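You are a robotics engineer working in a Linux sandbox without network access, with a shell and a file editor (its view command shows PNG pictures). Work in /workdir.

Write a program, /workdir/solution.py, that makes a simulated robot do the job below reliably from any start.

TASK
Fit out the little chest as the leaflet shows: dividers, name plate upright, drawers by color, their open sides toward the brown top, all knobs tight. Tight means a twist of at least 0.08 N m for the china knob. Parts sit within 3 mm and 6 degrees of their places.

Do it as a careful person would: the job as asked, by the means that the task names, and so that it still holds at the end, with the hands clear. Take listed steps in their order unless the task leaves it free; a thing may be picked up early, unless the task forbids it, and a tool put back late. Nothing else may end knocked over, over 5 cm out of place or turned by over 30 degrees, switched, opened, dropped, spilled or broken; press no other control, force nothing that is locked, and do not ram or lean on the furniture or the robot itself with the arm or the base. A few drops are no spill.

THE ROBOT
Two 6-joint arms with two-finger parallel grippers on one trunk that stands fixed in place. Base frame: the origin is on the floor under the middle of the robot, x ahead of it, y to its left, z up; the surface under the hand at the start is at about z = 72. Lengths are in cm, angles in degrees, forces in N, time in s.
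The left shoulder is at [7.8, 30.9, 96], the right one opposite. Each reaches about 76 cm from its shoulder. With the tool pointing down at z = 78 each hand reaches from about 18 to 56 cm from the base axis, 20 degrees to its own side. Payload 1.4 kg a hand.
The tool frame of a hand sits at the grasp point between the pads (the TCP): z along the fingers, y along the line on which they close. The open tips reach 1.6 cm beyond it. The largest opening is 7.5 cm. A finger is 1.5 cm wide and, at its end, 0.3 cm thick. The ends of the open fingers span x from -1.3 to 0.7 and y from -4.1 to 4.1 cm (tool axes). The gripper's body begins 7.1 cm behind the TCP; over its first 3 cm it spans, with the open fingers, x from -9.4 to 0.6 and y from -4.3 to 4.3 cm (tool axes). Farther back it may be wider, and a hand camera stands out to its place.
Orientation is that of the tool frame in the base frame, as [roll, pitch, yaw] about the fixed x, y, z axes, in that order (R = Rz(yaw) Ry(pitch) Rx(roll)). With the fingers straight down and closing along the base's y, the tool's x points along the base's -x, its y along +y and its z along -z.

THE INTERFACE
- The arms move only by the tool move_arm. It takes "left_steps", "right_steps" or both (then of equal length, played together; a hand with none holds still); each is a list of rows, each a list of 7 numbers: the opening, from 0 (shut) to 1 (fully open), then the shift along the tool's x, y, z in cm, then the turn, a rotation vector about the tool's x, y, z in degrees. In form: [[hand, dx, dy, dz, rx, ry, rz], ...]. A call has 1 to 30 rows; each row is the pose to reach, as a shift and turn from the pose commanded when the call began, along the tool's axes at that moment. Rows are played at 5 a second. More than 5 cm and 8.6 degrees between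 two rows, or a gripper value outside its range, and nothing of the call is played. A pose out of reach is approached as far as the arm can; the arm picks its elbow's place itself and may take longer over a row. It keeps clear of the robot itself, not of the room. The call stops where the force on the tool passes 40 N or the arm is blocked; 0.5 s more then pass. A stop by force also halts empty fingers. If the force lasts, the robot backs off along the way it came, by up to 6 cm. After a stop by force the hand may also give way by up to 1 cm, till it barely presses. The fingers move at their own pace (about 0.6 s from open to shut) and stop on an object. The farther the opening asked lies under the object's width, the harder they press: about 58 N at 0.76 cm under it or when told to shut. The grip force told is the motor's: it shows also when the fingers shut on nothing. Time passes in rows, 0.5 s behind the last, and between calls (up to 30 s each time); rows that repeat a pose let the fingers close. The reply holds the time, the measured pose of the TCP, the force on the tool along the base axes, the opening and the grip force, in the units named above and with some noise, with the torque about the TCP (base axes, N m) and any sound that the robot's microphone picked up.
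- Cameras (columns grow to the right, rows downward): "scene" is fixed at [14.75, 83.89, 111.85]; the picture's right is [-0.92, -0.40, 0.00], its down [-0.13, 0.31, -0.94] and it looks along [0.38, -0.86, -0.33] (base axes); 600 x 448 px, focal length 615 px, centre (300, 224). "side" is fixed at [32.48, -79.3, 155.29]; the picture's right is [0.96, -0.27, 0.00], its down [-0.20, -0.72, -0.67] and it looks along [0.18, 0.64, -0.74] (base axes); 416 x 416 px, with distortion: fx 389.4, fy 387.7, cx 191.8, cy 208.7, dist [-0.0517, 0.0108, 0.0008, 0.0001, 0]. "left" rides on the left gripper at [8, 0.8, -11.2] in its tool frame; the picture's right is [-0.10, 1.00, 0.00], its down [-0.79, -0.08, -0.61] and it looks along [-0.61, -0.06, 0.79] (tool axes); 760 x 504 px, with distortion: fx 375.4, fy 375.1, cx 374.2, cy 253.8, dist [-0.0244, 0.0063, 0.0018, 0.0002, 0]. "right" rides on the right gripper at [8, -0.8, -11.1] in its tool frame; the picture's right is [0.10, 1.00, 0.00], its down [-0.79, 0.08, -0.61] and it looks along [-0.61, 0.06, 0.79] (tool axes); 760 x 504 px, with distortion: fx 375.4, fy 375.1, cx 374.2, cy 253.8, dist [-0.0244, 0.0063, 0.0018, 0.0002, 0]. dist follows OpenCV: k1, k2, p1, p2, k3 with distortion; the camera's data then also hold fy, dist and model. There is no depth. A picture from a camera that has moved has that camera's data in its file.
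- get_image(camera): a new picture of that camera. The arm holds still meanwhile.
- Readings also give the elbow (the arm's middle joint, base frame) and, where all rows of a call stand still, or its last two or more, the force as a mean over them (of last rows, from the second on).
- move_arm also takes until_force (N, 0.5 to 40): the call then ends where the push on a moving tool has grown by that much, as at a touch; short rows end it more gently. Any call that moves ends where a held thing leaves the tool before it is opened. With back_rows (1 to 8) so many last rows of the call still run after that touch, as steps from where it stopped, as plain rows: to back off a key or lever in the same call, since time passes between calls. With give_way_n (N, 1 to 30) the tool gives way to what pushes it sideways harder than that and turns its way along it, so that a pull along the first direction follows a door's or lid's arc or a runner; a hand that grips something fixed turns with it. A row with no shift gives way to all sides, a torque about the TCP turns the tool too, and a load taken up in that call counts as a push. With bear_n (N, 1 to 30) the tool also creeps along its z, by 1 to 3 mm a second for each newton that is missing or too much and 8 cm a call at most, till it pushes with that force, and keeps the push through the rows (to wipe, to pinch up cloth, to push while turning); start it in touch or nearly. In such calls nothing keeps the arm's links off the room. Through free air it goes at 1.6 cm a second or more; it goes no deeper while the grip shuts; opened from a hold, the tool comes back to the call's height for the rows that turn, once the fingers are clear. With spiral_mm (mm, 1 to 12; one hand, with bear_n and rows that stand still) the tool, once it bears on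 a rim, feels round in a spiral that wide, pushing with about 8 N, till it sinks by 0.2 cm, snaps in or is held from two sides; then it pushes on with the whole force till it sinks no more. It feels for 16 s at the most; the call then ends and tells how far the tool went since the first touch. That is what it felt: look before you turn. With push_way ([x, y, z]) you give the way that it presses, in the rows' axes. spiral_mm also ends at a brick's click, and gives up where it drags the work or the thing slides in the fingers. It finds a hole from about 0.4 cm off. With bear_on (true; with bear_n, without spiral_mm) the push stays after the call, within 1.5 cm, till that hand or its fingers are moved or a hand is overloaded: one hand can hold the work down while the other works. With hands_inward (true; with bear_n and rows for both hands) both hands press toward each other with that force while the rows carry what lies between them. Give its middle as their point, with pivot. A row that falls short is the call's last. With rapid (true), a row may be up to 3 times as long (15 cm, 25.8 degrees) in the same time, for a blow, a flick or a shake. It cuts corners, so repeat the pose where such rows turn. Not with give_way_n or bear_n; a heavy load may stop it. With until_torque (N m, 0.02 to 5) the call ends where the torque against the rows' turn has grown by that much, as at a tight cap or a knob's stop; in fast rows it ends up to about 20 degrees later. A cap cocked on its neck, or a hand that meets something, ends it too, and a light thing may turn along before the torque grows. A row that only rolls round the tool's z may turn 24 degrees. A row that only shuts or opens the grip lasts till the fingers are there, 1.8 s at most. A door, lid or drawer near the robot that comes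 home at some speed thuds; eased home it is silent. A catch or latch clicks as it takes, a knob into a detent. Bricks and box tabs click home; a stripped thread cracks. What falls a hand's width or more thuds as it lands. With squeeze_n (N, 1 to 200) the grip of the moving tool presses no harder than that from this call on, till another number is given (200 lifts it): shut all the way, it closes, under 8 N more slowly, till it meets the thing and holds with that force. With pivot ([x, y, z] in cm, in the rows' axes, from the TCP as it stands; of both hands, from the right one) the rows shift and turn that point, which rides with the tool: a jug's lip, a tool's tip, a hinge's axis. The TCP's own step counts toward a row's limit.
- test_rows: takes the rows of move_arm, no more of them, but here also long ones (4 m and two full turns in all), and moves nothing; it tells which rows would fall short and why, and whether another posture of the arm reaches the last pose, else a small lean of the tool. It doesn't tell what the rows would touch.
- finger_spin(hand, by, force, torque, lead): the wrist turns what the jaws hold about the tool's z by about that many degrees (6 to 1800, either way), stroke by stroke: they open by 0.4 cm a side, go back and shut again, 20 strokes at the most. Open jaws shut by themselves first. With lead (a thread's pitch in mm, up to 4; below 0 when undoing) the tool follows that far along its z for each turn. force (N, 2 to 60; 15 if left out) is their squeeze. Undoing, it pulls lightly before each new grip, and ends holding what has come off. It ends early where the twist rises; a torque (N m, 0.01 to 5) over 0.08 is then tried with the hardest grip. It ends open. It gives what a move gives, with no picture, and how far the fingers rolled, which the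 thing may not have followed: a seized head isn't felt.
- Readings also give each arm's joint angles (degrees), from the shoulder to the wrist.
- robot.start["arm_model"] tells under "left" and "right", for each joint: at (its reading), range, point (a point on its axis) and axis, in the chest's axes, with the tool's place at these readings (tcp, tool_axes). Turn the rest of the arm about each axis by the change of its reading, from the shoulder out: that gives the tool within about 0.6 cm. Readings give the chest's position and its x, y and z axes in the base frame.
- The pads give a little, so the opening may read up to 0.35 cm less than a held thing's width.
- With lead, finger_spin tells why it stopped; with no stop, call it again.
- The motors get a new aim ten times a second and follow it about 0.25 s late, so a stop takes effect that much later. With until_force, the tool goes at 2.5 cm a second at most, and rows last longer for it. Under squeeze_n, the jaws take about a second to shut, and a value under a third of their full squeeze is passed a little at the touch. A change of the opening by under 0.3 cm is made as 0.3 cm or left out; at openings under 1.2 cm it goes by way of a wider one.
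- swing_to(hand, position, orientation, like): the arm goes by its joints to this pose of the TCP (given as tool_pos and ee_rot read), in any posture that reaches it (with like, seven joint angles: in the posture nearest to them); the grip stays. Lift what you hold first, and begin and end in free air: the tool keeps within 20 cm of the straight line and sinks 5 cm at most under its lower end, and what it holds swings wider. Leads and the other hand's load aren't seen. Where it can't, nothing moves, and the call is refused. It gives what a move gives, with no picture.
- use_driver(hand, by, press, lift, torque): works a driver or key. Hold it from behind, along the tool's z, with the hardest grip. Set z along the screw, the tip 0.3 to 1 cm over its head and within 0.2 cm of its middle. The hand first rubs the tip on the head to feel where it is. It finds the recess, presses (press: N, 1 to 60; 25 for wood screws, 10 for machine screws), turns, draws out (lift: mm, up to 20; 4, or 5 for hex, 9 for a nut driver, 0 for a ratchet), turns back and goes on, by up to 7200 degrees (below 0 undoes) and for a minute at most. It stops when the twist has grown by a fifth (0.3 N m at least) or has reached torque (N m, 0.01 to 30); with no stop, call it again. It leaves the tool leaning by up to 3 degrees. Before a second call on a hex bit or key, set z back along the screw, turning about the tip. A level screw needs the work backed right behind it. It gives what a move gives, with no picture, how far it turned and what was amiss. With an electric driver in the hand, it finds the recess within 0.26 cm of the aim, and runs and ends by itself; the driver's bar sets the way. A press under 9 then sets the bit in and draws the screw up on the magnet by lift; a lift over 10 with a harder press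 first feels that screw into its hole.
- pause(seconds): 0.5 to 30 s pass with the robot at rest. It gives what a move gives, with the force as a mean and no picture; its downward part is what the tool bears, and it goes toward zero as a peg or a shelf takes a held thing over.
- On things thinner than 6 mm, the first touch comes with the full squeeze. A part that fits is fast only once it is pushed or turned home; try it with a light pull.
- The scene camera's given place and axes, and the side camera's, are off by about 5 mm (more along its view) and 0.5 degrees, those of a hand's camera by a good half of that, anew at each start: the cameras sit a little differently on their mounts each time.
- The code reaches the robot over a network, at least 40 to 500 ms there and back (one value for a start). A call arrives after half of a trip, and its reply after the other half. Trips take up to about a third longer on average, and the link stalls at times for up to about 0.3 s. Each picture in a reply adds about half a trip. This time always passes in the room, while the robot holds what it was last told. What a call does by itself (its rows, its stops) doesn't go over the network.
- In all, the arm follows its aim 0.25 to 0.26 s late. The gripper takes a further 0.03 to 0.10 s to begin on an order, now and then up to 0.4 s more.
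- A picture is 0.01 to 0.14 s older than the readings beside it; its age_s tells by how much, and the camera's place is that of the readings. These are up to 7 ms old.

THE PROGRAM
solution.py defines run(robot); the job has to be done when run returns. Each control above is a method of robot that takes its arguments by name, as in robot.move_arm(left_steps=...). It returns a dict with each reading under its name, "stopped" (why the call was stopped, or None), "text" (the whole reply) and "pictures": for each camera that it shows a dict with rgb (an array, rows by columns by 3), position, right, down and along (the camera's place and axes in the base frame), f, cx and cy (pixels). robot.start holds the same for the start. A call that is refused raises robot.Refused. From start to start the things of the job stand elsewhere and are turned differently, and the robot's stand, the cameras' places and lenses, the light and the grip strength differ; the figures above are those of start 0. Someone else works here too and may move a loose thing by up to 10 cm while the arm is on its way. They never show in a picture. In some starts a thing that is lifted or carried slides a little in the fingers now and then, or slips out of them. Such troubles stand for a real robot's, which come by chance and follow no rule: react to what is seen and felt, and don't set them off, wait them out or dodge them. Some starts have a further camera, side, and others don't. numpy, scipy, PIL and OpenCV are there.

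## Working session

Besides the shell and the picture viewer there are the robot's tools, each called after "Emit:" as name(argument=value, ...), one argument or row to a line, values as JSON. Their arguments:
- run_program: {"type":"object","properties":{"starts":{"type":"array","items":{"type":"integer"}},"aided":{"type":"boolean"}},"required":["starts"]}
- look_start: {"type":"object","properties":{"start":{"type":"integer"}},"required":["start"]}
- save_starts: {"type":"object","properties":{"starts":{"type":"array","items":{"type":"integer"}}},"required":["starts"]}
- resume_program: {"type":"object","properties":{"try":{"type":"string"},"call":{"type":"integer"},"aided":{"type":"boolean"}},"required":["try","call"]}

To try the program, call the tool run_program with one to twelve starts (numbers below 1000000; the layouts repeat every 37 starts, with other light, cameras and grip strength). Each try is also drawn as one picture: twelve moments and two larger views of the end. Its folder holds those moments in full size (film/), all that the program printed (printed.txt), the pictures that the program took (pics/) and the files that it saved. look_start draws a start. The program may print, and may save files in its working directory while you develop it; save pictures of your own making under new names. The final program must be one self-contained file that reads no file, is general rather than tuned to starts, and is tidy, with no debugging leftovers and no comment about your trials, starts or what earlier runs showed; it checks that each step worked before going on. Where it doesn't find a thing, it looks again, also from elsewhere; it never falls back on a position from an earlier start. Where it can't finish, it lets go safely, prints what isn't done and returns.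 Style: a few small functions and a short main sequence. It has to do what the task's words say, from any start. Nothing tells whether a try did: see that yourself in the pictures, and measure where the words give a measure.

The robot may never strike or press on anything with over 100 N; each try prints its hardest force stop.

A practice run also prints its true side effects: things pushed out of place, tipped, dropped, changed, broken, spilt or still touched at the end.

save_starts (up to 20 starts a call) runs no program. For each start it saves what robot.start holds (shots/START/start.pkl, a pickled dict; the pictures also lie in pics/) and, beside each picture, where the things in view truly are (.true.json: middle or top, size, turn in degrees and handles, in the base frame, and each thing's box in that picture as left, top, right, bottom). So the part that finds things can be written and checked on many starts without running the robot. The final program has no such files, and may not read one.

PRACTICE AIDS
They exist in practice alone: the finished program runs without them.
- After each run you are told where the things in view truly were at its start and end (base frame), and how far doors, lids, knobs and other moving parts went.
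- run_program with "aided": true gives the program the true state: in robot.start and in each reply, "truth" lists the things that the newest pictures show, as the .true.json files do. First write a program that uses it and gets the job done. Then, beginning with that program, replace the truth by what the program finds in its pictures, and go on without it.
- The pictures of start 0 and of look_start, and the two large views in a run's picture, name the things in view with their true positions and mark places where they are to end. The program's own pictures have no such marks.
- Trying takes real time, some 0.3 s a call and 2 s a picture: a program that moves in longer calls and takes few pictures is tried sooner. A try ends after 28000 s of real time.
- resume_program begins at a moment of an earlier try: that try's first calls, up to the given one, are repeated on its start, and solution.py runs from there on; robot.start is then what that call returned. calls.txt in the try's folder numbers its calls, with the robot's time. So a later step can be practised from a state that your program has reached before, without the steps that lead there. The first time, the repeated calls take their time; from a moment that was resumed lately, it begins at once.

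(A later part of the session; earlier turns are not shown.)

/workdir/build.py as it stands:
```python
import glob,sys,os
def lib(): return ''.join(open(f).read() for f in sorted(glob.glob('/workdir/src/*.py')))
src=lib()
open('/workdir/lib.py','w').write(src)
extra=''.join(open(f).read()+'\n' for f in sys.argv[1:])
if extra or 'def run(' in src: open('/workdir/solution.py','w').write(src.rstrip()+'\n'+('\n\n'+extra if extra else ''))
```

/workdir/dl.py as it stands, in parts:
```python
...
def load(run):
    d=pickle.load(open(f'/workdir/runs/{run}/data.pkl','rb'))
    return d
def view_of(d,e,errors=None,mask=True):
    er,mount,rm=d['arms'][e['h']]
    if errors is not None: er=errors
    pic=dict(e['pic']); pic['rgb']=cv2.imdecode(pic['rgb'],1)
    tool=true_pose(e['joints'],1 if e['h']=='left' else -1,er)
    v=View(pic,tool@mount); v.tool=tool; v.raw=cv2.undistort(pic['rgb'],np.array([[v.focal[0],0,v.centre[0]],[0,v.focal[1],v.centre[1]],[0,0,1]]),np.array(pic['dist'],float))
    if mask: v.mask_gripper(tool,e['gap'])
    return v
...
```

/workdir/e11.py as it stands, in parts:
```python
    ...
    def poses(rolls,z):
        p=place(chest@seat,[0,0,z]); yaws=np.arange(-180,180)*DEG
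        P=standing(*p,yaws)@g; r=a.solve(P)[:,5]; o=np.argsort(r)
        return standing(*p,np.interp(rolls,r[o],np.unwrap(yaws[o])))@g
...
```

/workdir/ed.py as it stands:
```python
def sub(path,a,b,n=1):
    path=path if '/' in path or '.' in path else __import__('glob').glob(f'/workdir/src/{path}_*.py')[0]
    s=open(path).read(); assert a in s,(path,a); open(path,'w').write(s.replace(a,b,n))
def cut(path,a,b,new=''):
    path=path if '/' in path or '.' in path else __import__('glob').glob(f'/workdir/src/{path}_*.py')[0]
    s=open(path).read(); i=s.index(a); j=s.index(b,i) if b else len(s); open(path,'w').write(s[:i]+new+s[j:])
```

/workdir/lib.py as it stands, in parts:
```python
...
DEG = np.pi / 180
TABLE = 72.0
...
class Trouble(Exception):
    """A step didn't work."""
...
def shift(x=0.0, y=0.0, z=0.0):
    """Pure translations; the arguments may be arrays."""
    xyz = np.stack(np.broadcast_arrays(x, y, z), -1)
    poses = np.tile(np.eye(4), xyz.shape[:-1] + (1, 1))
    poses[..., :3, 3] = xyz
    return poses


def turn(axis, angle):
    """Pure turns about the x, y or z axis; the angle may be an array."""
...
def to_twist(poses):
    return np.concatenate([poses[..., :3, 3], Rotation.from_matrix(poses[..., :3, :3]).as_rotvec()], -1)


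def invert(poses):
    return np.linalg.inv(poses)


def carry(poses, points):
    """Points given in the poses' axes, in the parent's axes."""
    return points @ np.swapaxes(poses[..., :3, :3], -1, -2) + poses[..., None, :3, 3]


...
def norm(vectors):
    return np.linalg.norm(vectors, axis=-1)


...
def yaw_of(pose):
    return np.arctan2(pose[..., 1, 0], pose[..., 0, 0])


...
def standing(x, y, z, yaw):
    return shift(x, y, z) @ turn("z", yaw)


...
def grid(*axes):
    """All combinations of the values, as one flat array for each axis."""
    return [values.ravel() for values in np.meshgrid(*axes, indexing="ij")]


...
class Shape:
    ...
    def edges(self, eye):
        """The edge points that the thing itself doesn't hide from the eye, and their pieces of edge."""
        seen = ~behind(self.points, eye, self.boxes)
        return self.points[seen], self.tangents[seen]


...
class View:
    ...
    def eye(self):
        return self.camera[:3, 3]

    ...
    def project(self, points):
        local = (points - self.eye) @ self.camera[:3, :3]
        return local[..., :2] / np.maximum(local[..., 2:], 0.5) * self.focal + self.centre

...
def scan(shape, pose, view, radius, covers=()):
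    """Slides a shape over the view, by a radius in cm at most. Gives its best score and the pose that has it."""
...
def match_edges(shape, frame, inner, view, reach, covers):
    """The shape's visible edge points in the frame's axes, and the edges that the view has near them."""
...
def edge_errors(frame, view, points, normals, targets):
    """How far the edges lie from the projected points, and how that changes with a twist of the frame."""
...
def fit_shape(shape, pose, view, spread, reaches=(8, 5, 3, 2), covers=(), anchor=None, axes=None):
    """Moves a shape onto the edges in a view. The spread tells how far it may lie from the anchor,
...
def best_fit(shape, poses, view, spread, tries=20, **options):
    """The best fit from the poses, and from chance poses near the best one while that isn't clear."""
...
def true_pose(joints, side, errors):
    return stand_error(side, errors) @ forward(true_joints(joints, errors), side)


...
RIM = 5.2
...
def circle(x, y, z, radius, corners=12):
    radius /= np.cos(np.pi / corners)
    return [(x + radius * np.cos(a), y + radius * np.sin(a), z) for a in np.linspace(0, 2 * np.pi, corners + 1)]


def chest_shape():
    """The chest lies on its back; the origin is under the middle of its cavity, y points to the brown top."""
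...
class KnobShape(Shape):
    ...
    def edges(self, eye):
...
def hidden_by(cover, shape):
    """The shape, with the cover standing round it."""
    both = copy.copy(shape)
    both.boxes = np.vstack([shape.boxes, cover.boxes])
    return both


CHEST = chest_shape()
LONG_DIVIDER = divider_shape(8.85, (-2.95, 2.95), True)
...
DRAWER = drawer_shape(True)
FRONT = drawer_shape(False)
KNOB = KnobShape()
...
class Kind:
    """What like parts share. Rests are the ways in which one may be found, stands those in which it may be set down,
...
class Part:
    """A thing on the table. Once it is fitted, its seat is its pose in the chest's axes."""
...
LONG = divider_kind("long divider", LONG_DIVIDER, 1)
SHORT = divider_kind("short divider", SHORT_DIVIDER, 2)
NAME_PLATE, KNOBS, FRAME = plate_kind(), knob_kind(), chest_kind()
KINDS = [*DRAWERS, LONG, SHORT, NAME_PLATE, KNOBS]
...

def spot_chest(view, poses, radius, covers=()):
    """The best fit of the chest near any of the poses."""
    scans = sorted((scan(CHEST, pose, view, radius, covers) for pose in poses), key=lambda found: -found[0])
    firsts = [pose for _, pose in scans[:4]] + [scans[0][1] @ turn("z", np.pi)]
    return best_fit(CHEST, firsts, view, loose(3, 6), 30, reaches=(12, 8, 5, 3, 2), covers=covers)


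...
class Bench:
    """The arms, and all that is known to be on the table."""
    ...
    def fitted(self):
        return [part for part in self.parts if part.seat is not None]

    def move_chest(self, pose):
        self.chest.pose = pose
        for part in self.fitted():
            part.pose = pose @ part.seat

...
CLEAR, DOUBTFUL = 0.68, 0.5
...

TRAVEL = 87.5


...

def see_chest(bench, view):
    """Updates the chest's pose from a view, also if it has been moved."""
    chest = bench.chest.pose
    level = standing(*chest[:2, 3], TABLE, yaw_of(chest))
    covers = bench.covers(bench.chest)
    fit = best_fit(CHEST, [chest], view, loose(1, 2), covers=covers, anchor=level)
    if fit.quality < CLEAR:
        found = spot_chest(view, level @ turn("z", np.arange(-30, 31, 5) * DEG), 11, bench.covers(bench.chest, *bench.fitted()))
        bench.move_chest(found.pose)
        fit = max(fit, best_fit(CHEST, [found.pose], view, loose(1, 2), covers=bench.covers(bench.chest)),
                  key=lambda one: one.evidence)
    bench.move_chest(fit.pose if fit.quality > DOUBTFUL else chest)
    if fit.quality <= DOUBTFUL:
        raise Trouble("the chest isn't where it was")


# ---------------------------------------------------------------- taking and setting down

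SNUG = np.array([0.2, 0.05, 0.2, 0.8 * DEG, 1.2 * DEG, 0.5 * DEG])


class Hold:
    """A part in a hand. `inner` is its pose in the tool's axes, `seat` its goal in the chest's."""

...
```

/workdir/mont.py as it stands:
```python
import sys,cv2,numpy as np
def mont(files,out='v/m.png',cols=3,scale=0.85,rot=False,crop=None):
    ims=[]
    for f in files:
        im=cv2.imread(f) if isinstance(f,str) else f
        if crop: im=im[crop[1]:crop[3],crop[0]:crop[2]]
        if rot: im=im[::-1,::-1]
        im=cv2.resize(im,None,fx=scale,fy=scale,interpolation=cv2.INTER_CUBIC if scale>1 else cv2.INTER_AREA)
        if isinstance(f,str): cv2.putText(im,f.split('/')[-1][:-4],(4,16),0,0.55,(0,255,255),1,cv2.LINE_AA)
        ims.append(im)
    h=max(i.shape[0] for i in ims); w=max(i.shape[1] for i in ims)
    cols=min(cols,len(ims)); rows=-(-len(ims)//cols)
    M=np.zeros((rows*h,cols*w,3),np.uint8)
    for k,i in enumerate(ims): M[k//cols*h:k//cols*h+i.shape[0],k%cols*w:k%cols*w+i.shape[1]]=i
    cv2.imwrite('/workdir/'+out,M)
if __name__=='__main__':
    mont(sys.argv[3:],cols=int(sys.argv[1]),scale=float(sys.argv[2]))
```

View /workdir/v/m.png

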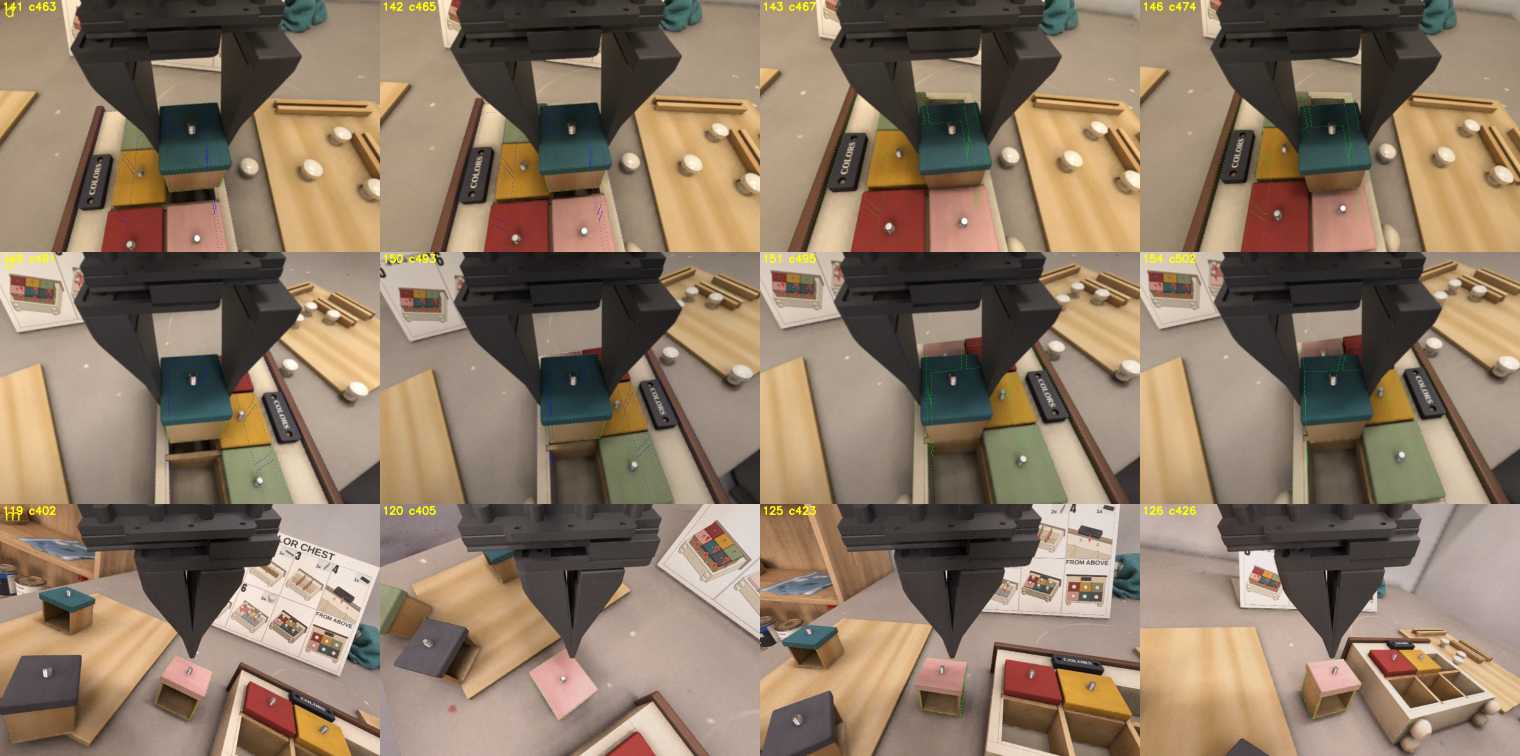

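```bash
cd /workdir && cat > b1.py <<'E'
# chest fit benchmark
from dl import *
import sys,time,lib
RUNS=['031_start%d'%s for s in (5,11,33,26,2,7,10,13)]
K={k.name:k for k in KINDS+[FRAME]}
def true_chest(e):
    T=[t for t in e['truth'] or [] if 'chest' in t['name']]
    return T and standing(*T[0]['centre'][:2],TABLE,T[0]['yaw']*DEG)@shift(0,-.75)
def mkbench(d,e,chest=None):
    b=Bench([],e['parts'][0][1],d['cps'][0]['boards'])
    for n,pose,seat,half in e['parts'][1:]:
        b.parts.append(Part(K[n] if n in K else Kind('rails',(LONG if half>6 else SHORT).rails),pose,seat))
    if chest is not None: b.move_chest(chest)
    return b
def cases(run,every=3):
    d=load(run); inner=None; k=0
    for i,e in enumerate(d['log']):
        names=[n for n,_ in e['fits']]
        if 'CHEST' not in names: continue
        tool=true_pose(e['joints'],1 if e['h']=='left' else -1,d['arms'][e['h']][0])
        if names[0]!='CHEST': inner=names[0],invert(tool)@e['fits'][0][1]
        t=true_chest(e); k+=1
        if k%every or not len(t): continue
        b=mkbench(d,e,t)
        bad=any(abs(x['centre'][2]-76)>.6 and norm(np.array(x['centre'][:2])-t[:2,3])<9 and x['centre'][2]<79.6 for x in e['truth'] if 'drawer' in x['name']) and names[0]=='KNOB'
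        if inner and e['gap']>.2:
            c=[p for p in b.parts if p.seat is None and p.kind.shape is getattr(lib,inner[0])]
            if c: min(c,key=lambda p:norm(p.pose[:3,3]-tool[:3,3])).pose=tool@inner[1]
        if not bad: yield i,e,view_of(d,e),b,t
if __name__=='__main__':
    rng=np.random.default_rng(0); out=[]
    for run in RUNS[int(sys.argv[1])::2]:
        R=[];t0=time.time()
        for i,e,v,b,t in cases(run):
            b.move_chest(t@standing(*rng.normal(size=2)*float(sys.argv[2]),0,rng.normal()*DEG))
            try: q=see_chest(b,v)
            except Trouble: q=0
            w=to_twist(invert(t)@b.chest.pose@shift(z=5)); w[2]-=5; w[3:]/=DEG
            old=to_twist(invert(t)@dict(e['fits'])['CHEST']@shift(z=5))
            R.append([i,len(b.fitted()),q or 0,*w,*old[:2]])
        R=np.array(R); med=np.median(R,0); err=norm(R[:,3:5]-med[3:5]); eo=norm(R[:,9:11]-med[3:5])
        print(run,len(R),'%.1fs'%((time.time()-t0)/len(R)),'q',np.percentile(R[:,2],[2,10,50]),'err',np.percentile(err,[50,90,98]),'old',np.percentile(eo,[50,90,98]),'z,tilt,yaw',np.percentile(abs(R[:,5:9]),97,axis=0))
        for r in R[(err>.55)|(R[:,2]<.6)][:6]: print('    ',r)
E
python - <<'E'
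from ed import *
sub('40','CHEST = chest_shape()','''def filled(chest, seats):
    """The chest's shape with the parts in it, which are pairs of a seat and a shape. Knobs only hide edges."""
    whole = copy.copy(chest)
    for seat, shape in seats:
        whole.boxes = np.vstack([whole.boxes, np.sort(carry(seat, shape.boxes), axis=1)])
        if shape is not KNOB:
            shown = FRONT if shape is DRAWER else shape
            whole.points = np.vstack([whole.points, carry(seat, shown.points[::2])])
            whole.tangents = np.vstack([whole.tangents, shown.tangents[::2] @ seat[:3, :3].T])
    return whole


CHEST = chest_shape()''')
sub('50','''def spot_chest(view, poses, radius, covers=()):
    """The best fit of the chest near any of the poses."""
    scans = sorted((scan(CHEST, pose,''','''def spot_chest(view, poses, radius, covers=(), shape=CHEST):
    """The best fit of the chest near any of the poses."""
    scans = sorted((scan(shape, pose,''')
sub('50','return best_fit(CHEST, firsts','return best_fit(shape, firsts')
cut('75','def see_chest','','''def see_chest(bench, view):
    """Updates the chest's pose from a view, also if it has been moved. Gives the fit's quality."""
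    shape = filled(CHEST, [(part.seat, part.kind.shape) for part in bench.fitted()])
    covers = bench.covers(bench.chest, *bench.fitted())
    level = standing(*bench.chest.pose[:2, 3], TABLE, yaw_of(bench.chest.pose))

    def near(poses):
        fits = [fit_shape(shape, pose, view, CHEST_SPREAD, covers=covers, axes=pose @ shift(z=RIM)) for pose in poses]
        return max(fits, key=lambda fit: fit.evidence - 4 * fit.strain)

    fit = near([level, scan(shape, level, view, 1.2, covers)[1]])
    if fit.quality < 0.75:
        turns = level @ turn("z", np.arange(-30, 31, 3) * DEG)
        scans = sorted((scan(shape, pose, view, 11, covers) for pose in turns), key=lambda found: -found[0])
        far = near([*level @ shift(*grid([-0.5, 0, 0.5], [-0.5, 0, 0.5])), *[pose for _, pose in scans[:5]]])
        fit = far if far.quality > fit.quality + 0.05 and far.count > 0.7 * fit.count else fit
    if fit.quality < DOUBTFUL:
        raise Trouble("the chest isn't where it was")
    bench.move_chest(fit.pose)
    return fit.quality


''')
sub('75','TRAVEL = 87.5','TRAVEL = 87.5\nCHEST_SPREAD = np.array([0.6, 0.6, 0.12, 0.3 * DEG, 0.3 * DEG, 1.5 * DEG])')
E
python build.py dev_log.py; (python b1.py 0 .3 > v/o0.txt & python b1.py 1 .3 > v/o1.txt; wait; cat v/o0.txt v/o1.txt)
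```

```text
031_start5 57 0.5s q [0.   0.52 0.68] err [0.14 0.34 0.96] old [0.38 1.87 4.3 ] z,tilt,yaw [0.25 0.71 0.49 1.06]
     [80.    2.    0.65 -0.79 -0.02  0.22  0.   -0.99  1.01 -0.73  0.01]
     [88.    3.    0.81 -0.51  0.16  0.08  0.1  -0.37  0.58 -0.44  0.14]
     [113.     5.     0.51  -0.06   0.08  -0.06  -0.42  -0.13   0.46  -0.02  -0.03]
     [214.    10.     0.6   -0.08  -0.16  -0.03  -0.01  -0.01   0.01  -0.09  -0.18]
     [232.    10.     0.     0.21  -0.23   0.     0.     0.     1.42   1.52   0.35]
     [235.    10.     0.     0.22   0.25   0.     0.     0.     1.16   4.21   0.27]
031_start33 38 0.7s q [0.   0.   0.67] err [0.14 0.43 0.62] old [0.15 0.4  0.56] z,tilt,yaw [0.21 0.55 0.68 1.94]
     [58.    1.    0.55 -0.04  0.05  0.14  0.14 -0.07  0.35 -0.05  0.12]
     [119.     5.     0.     0.92  -0.02   0.     0.     0.    -2.02  -0.01   0.35]
     [171.     9.     0.57  -0.46  -0.09  -0.46  -0.44   0.68   0.51  -0.36   0.27]
     [188.    10.     0.53  -0.32   0.42  -0.1   -0.71  -0.03   0.2    0.31  -0.17]
     [201.    10.     0.58  -0.15   0.11   0.21  -0.25   0.36   0.73  -0.2    0.07]
     [216.    10.     0.55  -0.13   0.02   0.13  -0.29   0.48   0.6   -0.19  -0.04]
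031_start2 22 0.6s q [0.25 0.65 0.76] err [0.13 0.2  0.78] old [0.14 0.64 1.15] z,tilt,yaw [0.16 0.48 0.56 0.48]
     [68.    1.    0.58  0.16  0.05  0.07 -0.07  0.62 -0.08  0.11 -0.01]
     [80.    3.    0.   -1.13  0.08  0.    0.    0.   -0.03  0.1  -0.03]
031_start10 40 0.5s q [0.   0.6  0.75] err [0.09 0.2  0.52] old [0.13 0.32 0.62] z,tilt,yaw [0.12 0.45 0.54 1.28]
     [85.    3.    0.52  0.02 -0.07 -0.07 -0.25  0.63  0.1   0.01 -0.1 ]
     [212.    11.     0.    -0.09   0.63   0.     0.     0.    -0.35  -0.18  -0.18]
     [248.    12.     0.     0.03   0.17   0.     0.     0.    -0.02  -0.1   -0.14]
     [267.    13.     0.     0.24  -0.39   0.     0.     0.    -1.94  -0.4   -0.11]
031_start11 74 0.5s q [0.51 0.55 0.7 ] err [0.13 0.25 0.35] old [0.22 1.61 1.67] z,tilt,yaw [0.16 1.   0.45 0.78]
     [109.     3.     0.53  -0.01  -0.32  -0.05   0.25  -0.11  -0.04   0.01  -0.27]
     [207.    10.     0.53  -0.03   0.09   0.02   0.32   0.01   0.58   0.07   0.1 ]
     [221.    11.     0.55   0.1    0.01  -0.03  -0.73   0.05   0.1    1.57   0.35]
     [227.    11.     0.5    0.03  -0.04  -0.07  -1.01   0.38  -0.45   1.59   0.18]
     [236.    11.     0.51   0.53  -0.14   0.01   0.94   0.     0.24   1.56   0.22]
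     [239.    11.     0.55   0.27  -0.21  -0.07   0.43   0.1    0.01   1.54   0.14]
031_start26 38 0.6s q [0.38 0.57 0.72] err [0.13 0.23 0.27] old [0.14 0.77 0.84] z,tilt,yaw [0.19 0.8  0.49 0.54]
     [234.    11.     0.52  -0.06   0.09  -0.14   0.8    0.02   0.14   0.47   0.36]
     [237.    11.     0.57   0.15   0.25   0.     0.63  -0.11  -0.11   0.65   0.47]
     [240.    11.     0.     0.12  -0.08   0.     0.     0.    -0.46   0.69   0.43]
     [246.    11.     0.57   0.19   0.22   0.02   0.7   -0.07  -0.05   0.69   0.45]
     [249.    11.     0.56   0.18   0.19  -0.     0.98  -0.24   0.07   0.68   0.45]
031_start7 44 0.6s q [0.   0.15 0.65] err [0.15 0.31 0.63] old [0.22 2.61 3.08] z,tilt,yaw [0.13 0.56 0.51 1.08]
     [58.    1.    0.54 -0.24 -0.02  0.01  0.15 -0.03 -0.02 -0.25 -0.07]
     [165.    10.     0.51  -0.02  -0.1    0.09  -0.06  -0.26  -0.7    0.01  -0.23]
     [173.    10.     0.     0.28  -0.34   0.     0.     0.     1.15  -0.02  -0.08]
     [188.    10.     0.51  -0.3   -0.19   0.07   0.23  -0.05  -0.3    1.91   0.13]
     [191.    10.     0.    -0.23   0.06   0.     0.     0.    -0.44   2.77   0.21]
     [194.    10.     0.57   0.22  -0.18   0.04   0.6    0.57  -0.49   2.84   0.15]
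031_start13 42 0.3s q [0.   0.   0.67] err [0.11 0.24 0.55] old [0.21 1.26 1.6 ] z,tilt,yaw [0.16 0.77 0.71 1.67]
     [55.    1.    0.   -0.08 -1.17  0.    0.    0.    0.46  0.01  0.01]
     [172.    10.     0.     0.11  -0.34   0.     0.     0.    -1.72  -0.07   0.07]
     [185.    10.     0.5   -0.04  -0.09   0.02   0.08  -0.79   0.56   0.02  -0.13]
     [202.    11.     0.     0.03   0.24   0.     0.     0.    -0.5   -0.74  -0.23]
     [205.    11.     0.     0.11   0.12   0.     0.     0.    -1.25   0.15  -0.06]
     [216.    12.     0.52   0.07  -0.04   0.23  -0.14  -0.84  -1.75   0.32   0.02]
```

```bash
cd /workdir && cat > b1s.py <<'E'
from b1 import *
from mont import mont
def draw(v,shape,pose,covers,s=2):
    im=cv2.resize(v.raw[:,:,::-1],None,fx=s,fy=s,interpolation=cv2.INTER_CUBIC)
    *m,clear,sh=match_edges(shape,pose,np.eye(4),v,2,covers); er,_=edge_errors(pose,*m)
    for q,g in zip((v.project(carry(pose,m[1]))+.5)*s-.5,clear*(abs(er)<1)): cv2.circle(im,tuple(q.round().astype(int)),2,(0,int(255*g),int(255*(1-g))),-1)
    return np.ascontiguousarray(im[::-1,::-1])
if __name__=='__main__':
  ims=[]; lib.DOUBTFUL=0
  for run,idx in eval(sys.argv[1]).items():
    for i,e,v,b,t in cases('031_start%d'%run,1):
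        if i in idx:
            q=see_chest(b,v); shape=filled(CHEST,[(p.seat,p.kind.shape) for p in b.fitted()])
            im=draw(v,shape,b.chest.pose,b.covers(b.chest,*b.fitted()))[300:,260:1260].copy(); cv2.putText(im,'%d %d q%.2f'%(run,i,q),(4,25),0,.9,(0,255,255),2); ims.append(im)
  mont(ims,cols=2,scale=.8)
E
python b1s.py "{7:[173,58],13:[172],5:[113]}"
```

```text
(no output)
```

View /workdir/v/m.png

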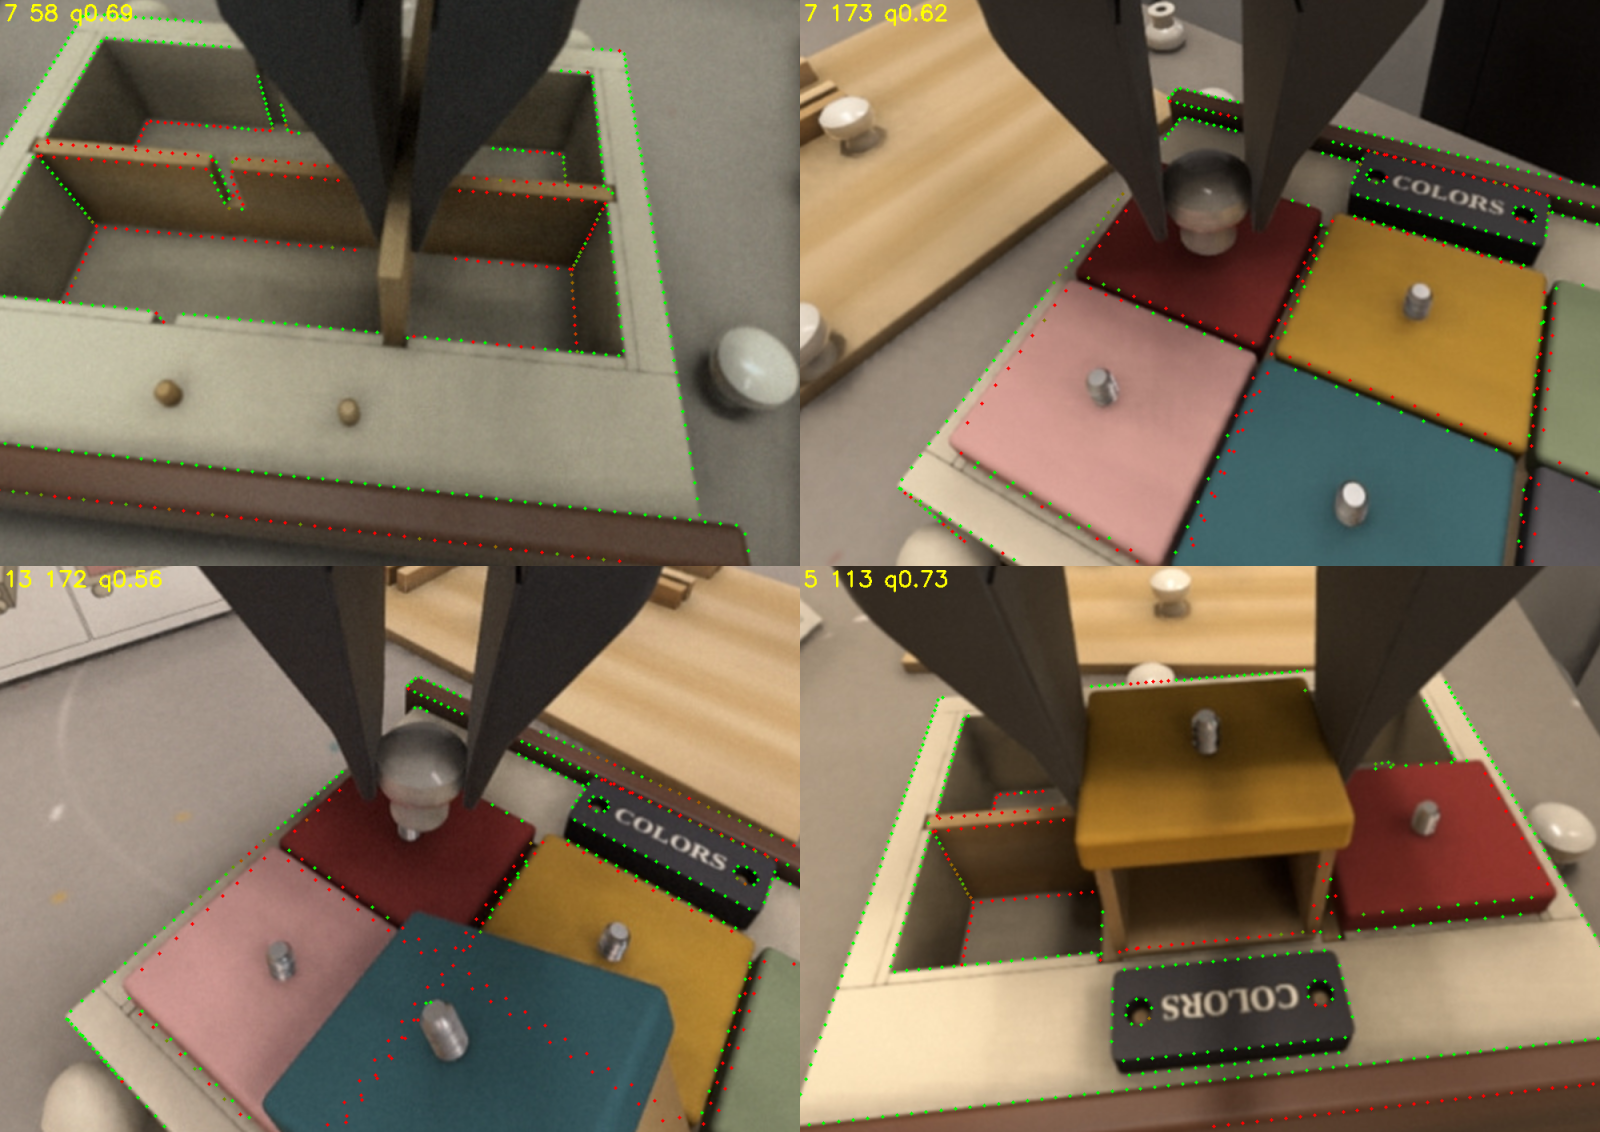

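```bash
cd /workdir && python - <<'E'
from ed import *
cut('75','def see_chest','','''def fit_chest(bench, view, poses):
    """The best fit of the chest from any of the poses. The parts in it, which have some play, guide the fit."""
    whole = filled(CHEST, [(part.seat, part.kind.shape) for part in bench.fitted()])
    covers = bench.covers(bench.chest, *bench.fitted())
    fits = []
    for pose in poses:
        rough = fit_shape(whole, pose, view, CHEST_SPREAD, (8, 5, 3), covers, axes=pose @ shift(z=RIM))
        fine = fit_shape(hidden_by(whole, CHEST), rough.pose, view, CHEST_SPREAD / [15, 15, 2, 1, 1, 3], (3, 2), covers)
        fits.append((rough.evidence + fine.evidence - 4 * rough.strain, fine))
    return max(fits, key=lambda pair: pair[0])[1]


def see_chest(bench, view):
    """Updates the chest's pose from a view, also if it has been moved. Gives the fit's quality."""
    level = standing(*bench.chest.pose[:2, 3], TABLE, yaw_of(bench.chest.pose))
    whole = filled(CHEST, [(part.seat, part.kind.shape) for part in bench.fitted()])
    covers = bench.covers(bench.chest, *bench.fitted())
    fit = fit_chest(bench, view, [level, scan(whole, level, view, 1.2, covers)[1]])
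    if fit.quality < 0.75:
        turns = level @ turn("z", np.arange(-30, 31, 3) * DEG)
        scans = sorted((scan(whole, pose, view, 11, covers) for pose in turns), key=lambda found: -found[0])
        nearby = level @ shift(*grid([-0.5, 0, 0.5], [-0.5, 0, 0.5]))
        far = fit_chest(bench, view, [*nearby, *[pose for _, pose in scans[:5]]])
        fit = far if far.quality > fit.quality + 0.05 and far.count > 0.6 * fit.count else fit
    if fit.quality < DOUBTFUL:
        raise Trouble("the chest isn't where it was")
    bench.move_chest(fit.pose)
    return fit.quality


''')
sub('40','both.boxes = np.vstack([shape.boxes, cover.boxes])','both.boxes = np.unique(np.vstack([shape.boxes, cover.boxes]), axis=0)')
E
python build.py dev_log.py; (python b1.py 0 .3 > v/o0.txt & python b1.py 1 .3 > v/o1.txt; wait; cat v/o0.txt v/o1.txt)
```

```text
031_start5 57 0.4s q [0.65 0.69 0.76] err [0.14 0.47 0.77] old [0.38 1.87 4.3 ] z,tilt,yaw [0.35 1.54 0.78 0.98]
     [80.    2.    0.84 -0.75  0.    0.18 -0.14 -0.63  0.99 -0.73  0.01]
     [232.    10.     0.67   0.64   0.08  -0.07  -0.37  -0.42   0.79   1.52   0.35]
     [238.    10.     0.69   0.61  -0.22   0.4    0.73  -0.75   0.85   4.12   0.29]
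     [244.    10.     0.59  -0.9   -0.11  -0.06   1.64  -0.67   0.8    4.35   0.29]
031_start33 38 0.4s q [0.4  0.67 0.77] err [0.14 0.33 0.56] old [0.14 0.4  0.58] z,tilt,yaw [0.21 0.64 1.23 1.94]
     [119.     5.     0.     0.92  -0.02   0.     0.     0.    -2.02  -0.01   0.35]
     [235.    10.     0.55   0.07  -0.18   0.02  -0.62   1.52  -1.32   0.09  -0.12]
     [244.    10.     0.56  -0.08  -0.17   0.08   0.01   0.09  -0.01  -0.03  -0.17]
031_start2 22 0.4s q [0.58 0.7  0.8 ] err [0.13 0.27 0.89] old [0.13 0.61 1.12] z,tilt,yaw [0.15 0.53 0.56 0.42]
     [80.    3.    0.5  -1.11 -0.03  0.07  0.01 -0.24  0.13  0.1  -0.03]
031_start10 40 0.3s q [0.54 0.78 0.9 ] err [0.1  0.2  0.61] old [0.13 0.33 0.61] z,tilt,yaw [0.16 1.18 1.43 1.03]
     [85.    3.    0.5  -0.02 -0.08 -0.07 -0.26  0.41 -0.1   0.01 -0.1 ]
     [212.    11.     0.55  -0.1   -1.02  -0.07  -0.32   0.09   1.03  -0.18  -0.18]
031_start11 74 0.3s q [0.59 0.71 0.78] err [0.12 0.26 0.49] old [0.22 1.61 1.67] z,tilt,yaw [0.21 0.87 0.55 0.85]
     [109.     3.     0.56  -0.03  -0.32  -0.07   0.46  -0.29  -0.03   0.01  -0.27]
     [227.    11.     0.57   0.02  -0.05  -0.1   -1.12   0.47  -0.39   1.59   0.18]
     [236.    11.     0.84   0.55  -0.13   0.01   0.96   0.02   0.14   1.56   0.22]
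     [266.    11.     0.8   -0.68   0.49  -0.35   0.32   0.32   0.77  -0.06   0.14]
031_start26 38 0.3s q [0.67 0.74 0.81] err [0.12 0.24 0.51] old [0.14 0.79 0.85] z,tilt,yaw [0.18 0.85 0.43 0.4 ]
     [179.     9.     0.59   0.03  -0.    -0.04   0.05   0.49  -0.37   0.06   0.03]
     [205.    10.     0.76   1.09   0.26   0.02   0.32   0.25   0.07   0.18   0.26]
031_start7 44 0.4s q [0.61 0.64 0.75] err [0.13 0.24 0.51] old [0.22 2.61 3.08] z,tilt,yaw [0.2  0.7  0.58 0.84]
     [200.    10.     0.63   0.56   0.05  -0.31   0.47   0.18  -0.19   2.22   0.25]
031_start13 42 0.4s q [0.   0.58 0.77] err [0.11 0.24 0.46] old [0.2  1.25 1.6 ] z,tilt,yaw [0.13 0.81 0.62 1.28]
     [55.    1.    0.   -0.08 -1.17  0.    0.    0.    0.46  0.01  0.01]
     [202.    11.     0.57  -0.16  -0.24   0.11   0.35  -0.63   0.1   -0.74  -0.23]
     [294.    12.     0.56   0.11  -0.22   0.03   0.05   0.31   0.71  -0.03   0.4 ]
     [323.    12.     0.    -0.31   0.19   0.     0.     0.    -1.52  -0.25  -0.69]
     [326.    13.     0.    -0.17   0.01   0.     0.     0.    -1.25   0.58  -0.01]
```

```bash
cd /workdir && sed -i 's/mont(ims,cols=2,scale=.8)/mont(ims,cols=3,scale=.52)/' b1s.py && python b1s.py "{33:[119],2:[80],13:[55],26:[205],10:[85],11:[109]}"
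```

```text
(no output)
```

View /workdir/v/m.png

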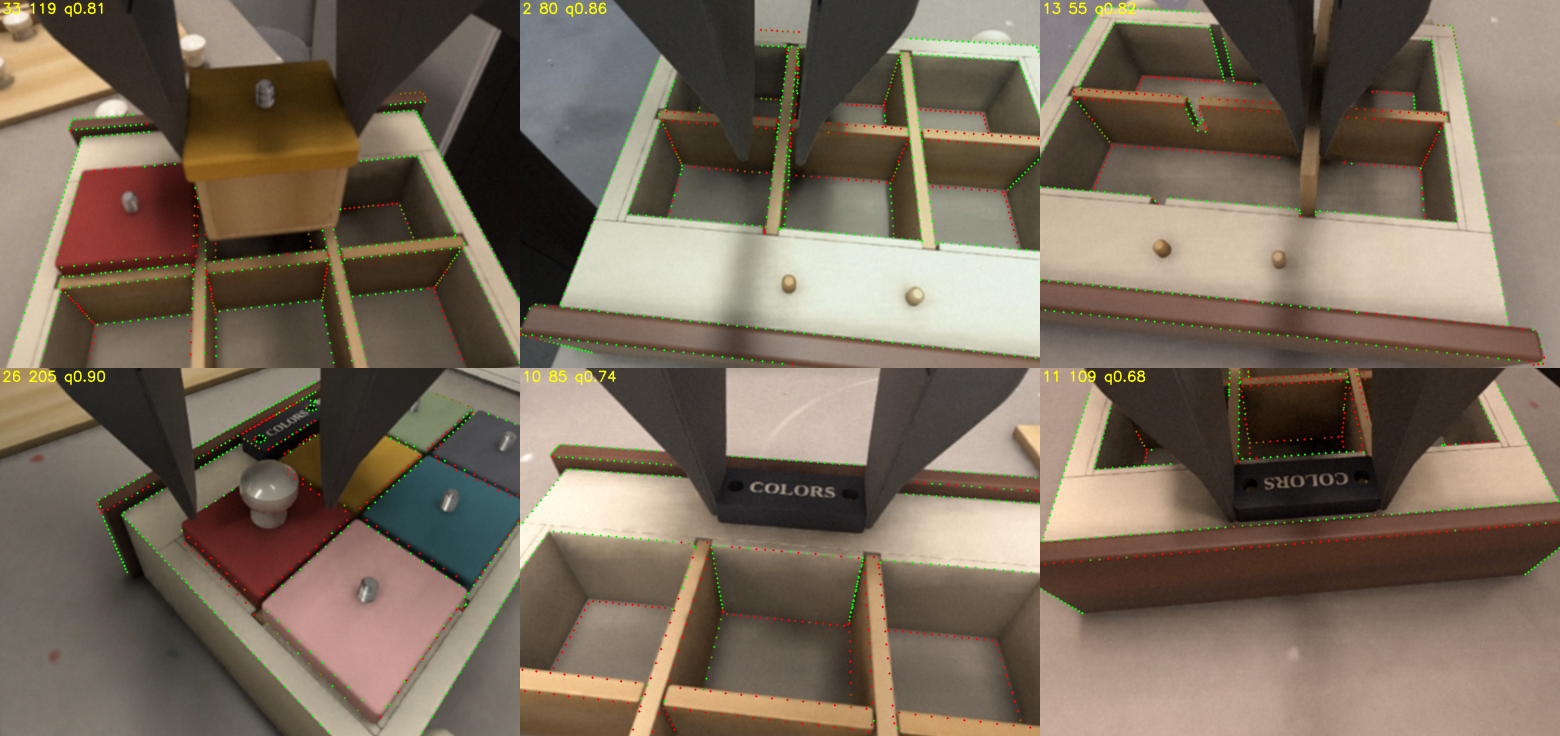

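```bash
cd /workdir && grep -h HEIGHT runs/031*/printed.txt | sed -E 's/.*HEIGHT #[0-9]+ ([a-z]+ )?([a-z]+) ([-0-9.None]+) T\[[^,]*, [^,]*, ([0-9.]*)\].*/\2 \4 \3/' | sort | awk '{k=$1" "$2; a[k]=a[k]" "$3} END{for(k in a) print k":"a[k]}' | sort | cut -c1-330; for s in 7 11; do awk '/CP .* name/{f=1} /CP .* red/{f=0} f' runs/031_start$s/printed.txt | cut -c1-160 | grep -v sight | head -24; done; awk '/CP .* name/{f=1} /CP .* red/{f=0} f' runs/031_start26/printed.txt | cut -c1-160 | head -14
```

```text
divider 74.8: -0.0 -0.01 -0.01 0.02 0.02 0.03 0.04 0.04 0.05 0.06 0.07 0.07 0.07 0.07 0.07 0.08 0.08 0.09 0.1 0.12 0.16 0.18 0.23 0.28
drawer 75.9: -0.09 0.19
drawer 76.0: -0.02 0.01 0.01 0.04 0.04 0.04 0.06 0.07 0.07 0.07 0.1 0.1 0.11 0.12 0.13 0.14 0.15 0.16 0.16 0.17 0.17 0.17 0.18 0.18 0.19 0.19 0.19 0.19 0.19 0.2 0.2 0.2 0.2 0.21 0.21 0.21 0.22 0.24 0.24 0.26 0.27 0.28 0.29 0.33 0.33 0.34 0.35 0.35 0.39 0.4 0.59
drawer 78.9: 0.15 None None None
drawer 79.2: -0.02 None
drawer 80.1: 1.65
knob 79.4: -0.05 0.06 0.13 0.17 0.17 0.18 0.21 0.22 0.24 0.24 0.25 0.25 0.25 0.42 0.52 0.59 None None None None None None None None None None None None None
plate 77.6: -0.01 -0.02 -0.03 -0.04 -0.04 -0.05 -0.05 -0.06
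214/382s CP 4 name plate
222/393s  close q0.85 vote 3.4 pics [71, 72]
222/393s LOCATE name plate [ 28.1 -36.2  72.5] l0 y75 T[28.0, -35.7, 72.5] y75 t0
222/393s  plan right w2.0 slant15 lean0 roll-68 room34 -> stand [ 36.5 -18. ] l0
231/407s   grasped [ 0.05 -0.04 -0.    0.05  0.2  -0.12] gap 1.88
234/409s   held #75 q[0.74 0.74] [-0.3 -0.   0.1  0.3  0.9 -0. ] gap 1.88
238/418s   let go tz 0.03 [1.5, 0.1, 1.2]
248/429s  close q0.96 vote -3.7 pics [77, 78]
248/429s LOCATE name plate [ 36.7 -18.   73.4] l0 y29 T[36.5, -17.8, 73.4] y30 t0
248/429s  plan right w5.4 slant0 lean0 roll75 room42 -> SEAT [30.3  3.9] l0
257/444s   grasped [ 0.08 -0.05 -0.15 -0.04  0.   -0.05] gap 5.31
260/446s   held #81 q[0.83] [-0.2  0.   0.2 -0.2 -0.7  0.1] gap 5.31
264/451s    #82 off [ -0.14  -0.     3.78 -26.86   0.04  -0.94] cq0.74 [0.2 0.  0.3] q[0.53 0.72] [  0.5  -0.   -0.4  -0.1 -27.    0.1] T[30.4, 3.9, 80.8] y105 
267/456s    #83 off [-0.25  0.83  2.08 -8.49  1.79  0.1 ] cq0.71 [-0.2  0.1 -0.3] q[0.7  0.71] [  0.8  -0.   -0.8  -0.2 -27.8   0.3] T[29.8, 3.6, 78.6] y106 t18
270/463s    #84 off [-0.7   1.31  1.71 -5.77  0.65 -0.86] cq0.71 [0.1 0.1 0.1]  T[29.4, 3.0, 78.2] y105 t20
273/466s    #85 off [-0.59  1.92  3.64 -7.07  1.61 -0.71] cq0.79 [-0.  -0.1 -0.1] q[0.67 0.75] [  0.7  -0.   -0.6  -0.3 -28.    0.3] T[28.7, 2.9, 80.4] y105 t19
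275/471s    #86 off [-0.8   2.14  3.27 -6.09  1.62 -0.92] cq0.79 [-0.  -0.1 -0. ] q[0.4  0.56] [  0.7  -0.   -0.6  -0.3 -28.    0.3] T[28.6, 2.7, 80.0] y105 t20
278/482s    #87 off [-1.08  2.39  1.97 -2.33  0.07 -0.98] cq0.75 [0.1 0.1 0.2]  T[28.4, 2.3, 78.7] y105 t24
281/485s    #88 off [-1.1   2.46  3.28 -4.72  0.11 -0.91] cq0.78 [0.  0.  0.1] q[0.72 0.77] [  0.7  -0.   -0.6  -0.2 -28.1   0.1] T[28.3, 2.3, 80.0] y105 t21
283/490s    #89 off [-1.31  2.73  2.63 -3.39  0.87 -0.39] cq0.78 [-0.  -0.1 -0.1] q[0.71 0.74] [  0.7  -0.   -0.6  -0.2 -28.1   0.2] T[28.1, 2.0, 79.3] y105 t22
286/501s    #90 off [-1.12  2.68  2.03 -1.55 -0.53 -1.15] cq0.80 [-0.   0.   0.1]  T[28.1, 2.2, 78.7] y105 t24
289/504s    #91 off [-1.37  2.88  2.92 -2.52 -0.46 -1.11] cq0.78 [0. 0. 0.] q[0.72 0.77] [  0.7   0.   -0.6  -0.1 -28.1   0.2] T[28.0, 1.8, 79.6] y105 t23
291/510s    #92 off [-1.71  3.09  1.92 -1.74  0.16 -0.22] cq0.80 [ 0.  -0.1 -0.2] q[0.68 0.74] [  0.6   0.   -0.6  -0.1 -28.1   0.1] T[27.9, 1.5, 78.7] y106 t23
294/517s    #93 off [-1.66  3.3   1.63 -0.97  0.08 -0.6 ] cq0.77 [0.  0.  0.1]  T[27.7, 1.5, 78.4] y105 t24
253/495s CP 4 name plate
261/505s  close q0.94 vote -3.9 pics [84, 85]
261/505s LOCATE name plate [ 22.9 -29.2  73.4] l0 y82 T[22.9, -28.8, 73.4] y83 t0
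261/505s  plan right w2.0 slant15 lean0 roll-53 room25 -> stand [47. -4.] l0
270/520s   grasped [-0.02 -0.1  -0.02  0.29  0.16 -0.21] gap 1.87
273/523s   held #88 q[0.8] [-0.1 -0.   0.   0.1  0.1 -0.1] gap 1.87
277/534s   let go tz 0.02 [3.3, 1.4, -0.3]
287/549s  close q0.96 vote 3.9 pics [90, 91]
287/549s LOCATE name plate [47.  -3.8 72.5] l0 y-60 T[47.0, -3.7, 72.5] y-60 t0
287/549s  plan left w5.4 slant0 lean0 roll107 room10 -> SEAT [35.6 14.3] l0
297/570s   grasped [ 0.01  0.21 -0.29 -0.31  0.16  0.02] gap 5.3
300/573s   held #94 q[0.82] [-0.2 -0.   0.2 -0.2 -0.1  0.1] gap 5.3
304/577s    #95 off [  0.16   0.15   3.4  -29.01  -0.39  -0.71] cq0.74 [0.1 0.1 0.3] q[0.61 0.77] [  0.5  -0.   -0.3  -0.1 -28.9   0.1] T[35.9, 14.2, 80.4] y-20
307/585s    #96 off [-0.1  -0.03  2.37 -1.59  0.19  0.32] cq0.80 [-0.1  0.  -0.3] q[0.84] [  0.6  -0.   -0.4  -0.1 -30.5   0.1] T[35.7, 14.2, 79.2] y-19 t29
310/596s    #97 off [ 0.01 -0.2   1.25  2.35 -0.11 -1.08] cq0.77 [ 0.2  0.1 -0. ]  T[35.7, 14.1, 78.0] y-21 t32
313/599s    #98 off [ 0.15  0.07  1.94  0.07 -0.28 -0.06] cq0.77 [-0.1  0.1 -0. ] q[0.82] [  0.6  -0.   -0.4  -0.3 -30.4   0.2] T[36.0, 14.3, 78.7] y-19 t30
315/604s    #99 off [-0.16  0.11  2.16  0.07  0.28 -0.01] cq0.78 [-0. -0. -0.] q[0.79] [  0.6  -0.   -0.4  -0.3 -30.4   0.2] T[35.7, 14.5, 79.0] y-19 t30
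318/615s    #100 off [ 0.01 -0.19  1.25  2.43 -0.19 -0.81] cq0.76 [ 0.1  0.1 -0.4]  T[35.9, 14.2, 78.0] y-21 t32
321/618s    #101 off [ 0.21 -0.21  1.9   0.3  -0.44  0.01] cq0.76 [-0.1  0.1 -0.1] q[0.83] [  0.6  -0.   -0.5  -0.2 -30.4   0.2] T[36.0, 14.1, 78.7] y-20 t30
323/623s    #102 off [ 0.04  0.06  2.3  -0.35 -0.05 -0.06] cq0.79 [-0.  -0.1 -0.1] q[0.84] [  0.6  -0.   -0.4  -0.3 -30.4   0.3] T[35.9, 14.4, 79.1] y-20 t30
326/634s    #103 off [ 0.02 -0.18  1.25  2.19 -0.25 -1.  ] cq0.76 [ 0.1  0.1 -0. ]  T[35.9, 14.3, 78.0] y-21 t32
329/637s    #104 off [ 0.15  0.04  1.83  0.18 -0.41  0.25] cq0.77 [-0.1  0.1 -0.1] q[0.83] [  0.6  -0.   -0.5  -0.3 -30.5   0.2] T[36.1, 14.4, 78.6] y-20 t30
331/642s    #105 off [ 0.14  0.02  2.46 -0.27 -0.08  0.08] cq0.78 [-0.  -0.1 -0.1] q[0.83] [  0.6  -0.   -0.4  -0.3 -30.5   0.2] T[36.1, 14.4, 79.3] y-20 t29
334/653s    #106 off [ 0.02 -0.18  1.25  2.16 -0.1  -0.86] cq0.76 [ 0.1  0.1 -0.1]  T[36.0, 14.4, 78.0] y-21 t31
226/463s CP 4 name plate
235/481s  close q0.79 vote -4.5 pics [73, 74]
235/481s LOCATE name plate [ 22.3 -36.6  72.5] l0 y-162 T[22.0, -36.2, 72.5] y-160 t0
235/481s  plan right w5.4 slant0 lean0 roll42 room23 -> stand [ 29.5 -18. ] l0
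240/491s   sight #75 [ 0.01 -0.2   0.21] paint 0.98
242/492s   sight #76 [-0.01  0.03  0.04] paint 0.99
name plate: the arm fell short
248/500s CP 5 name plate
255/510s  close q0.75 vote 4.2 pics [77, 78]
255/510s LOCATE name plate [ 22.3 -36.6  72.5] l0 y-160 T[22.0, -36.2, 72.5] y-160 t0
255/510s  plan right w5.4 slant0 lean0 roll40 room23 -> stand [ 29.5 -18. ] l0
259/518s   sight #79 [ 0.05 -0.16  0.21] paint 0.99
name plate: the arm fell short
265/526s CP 6 name plate
```

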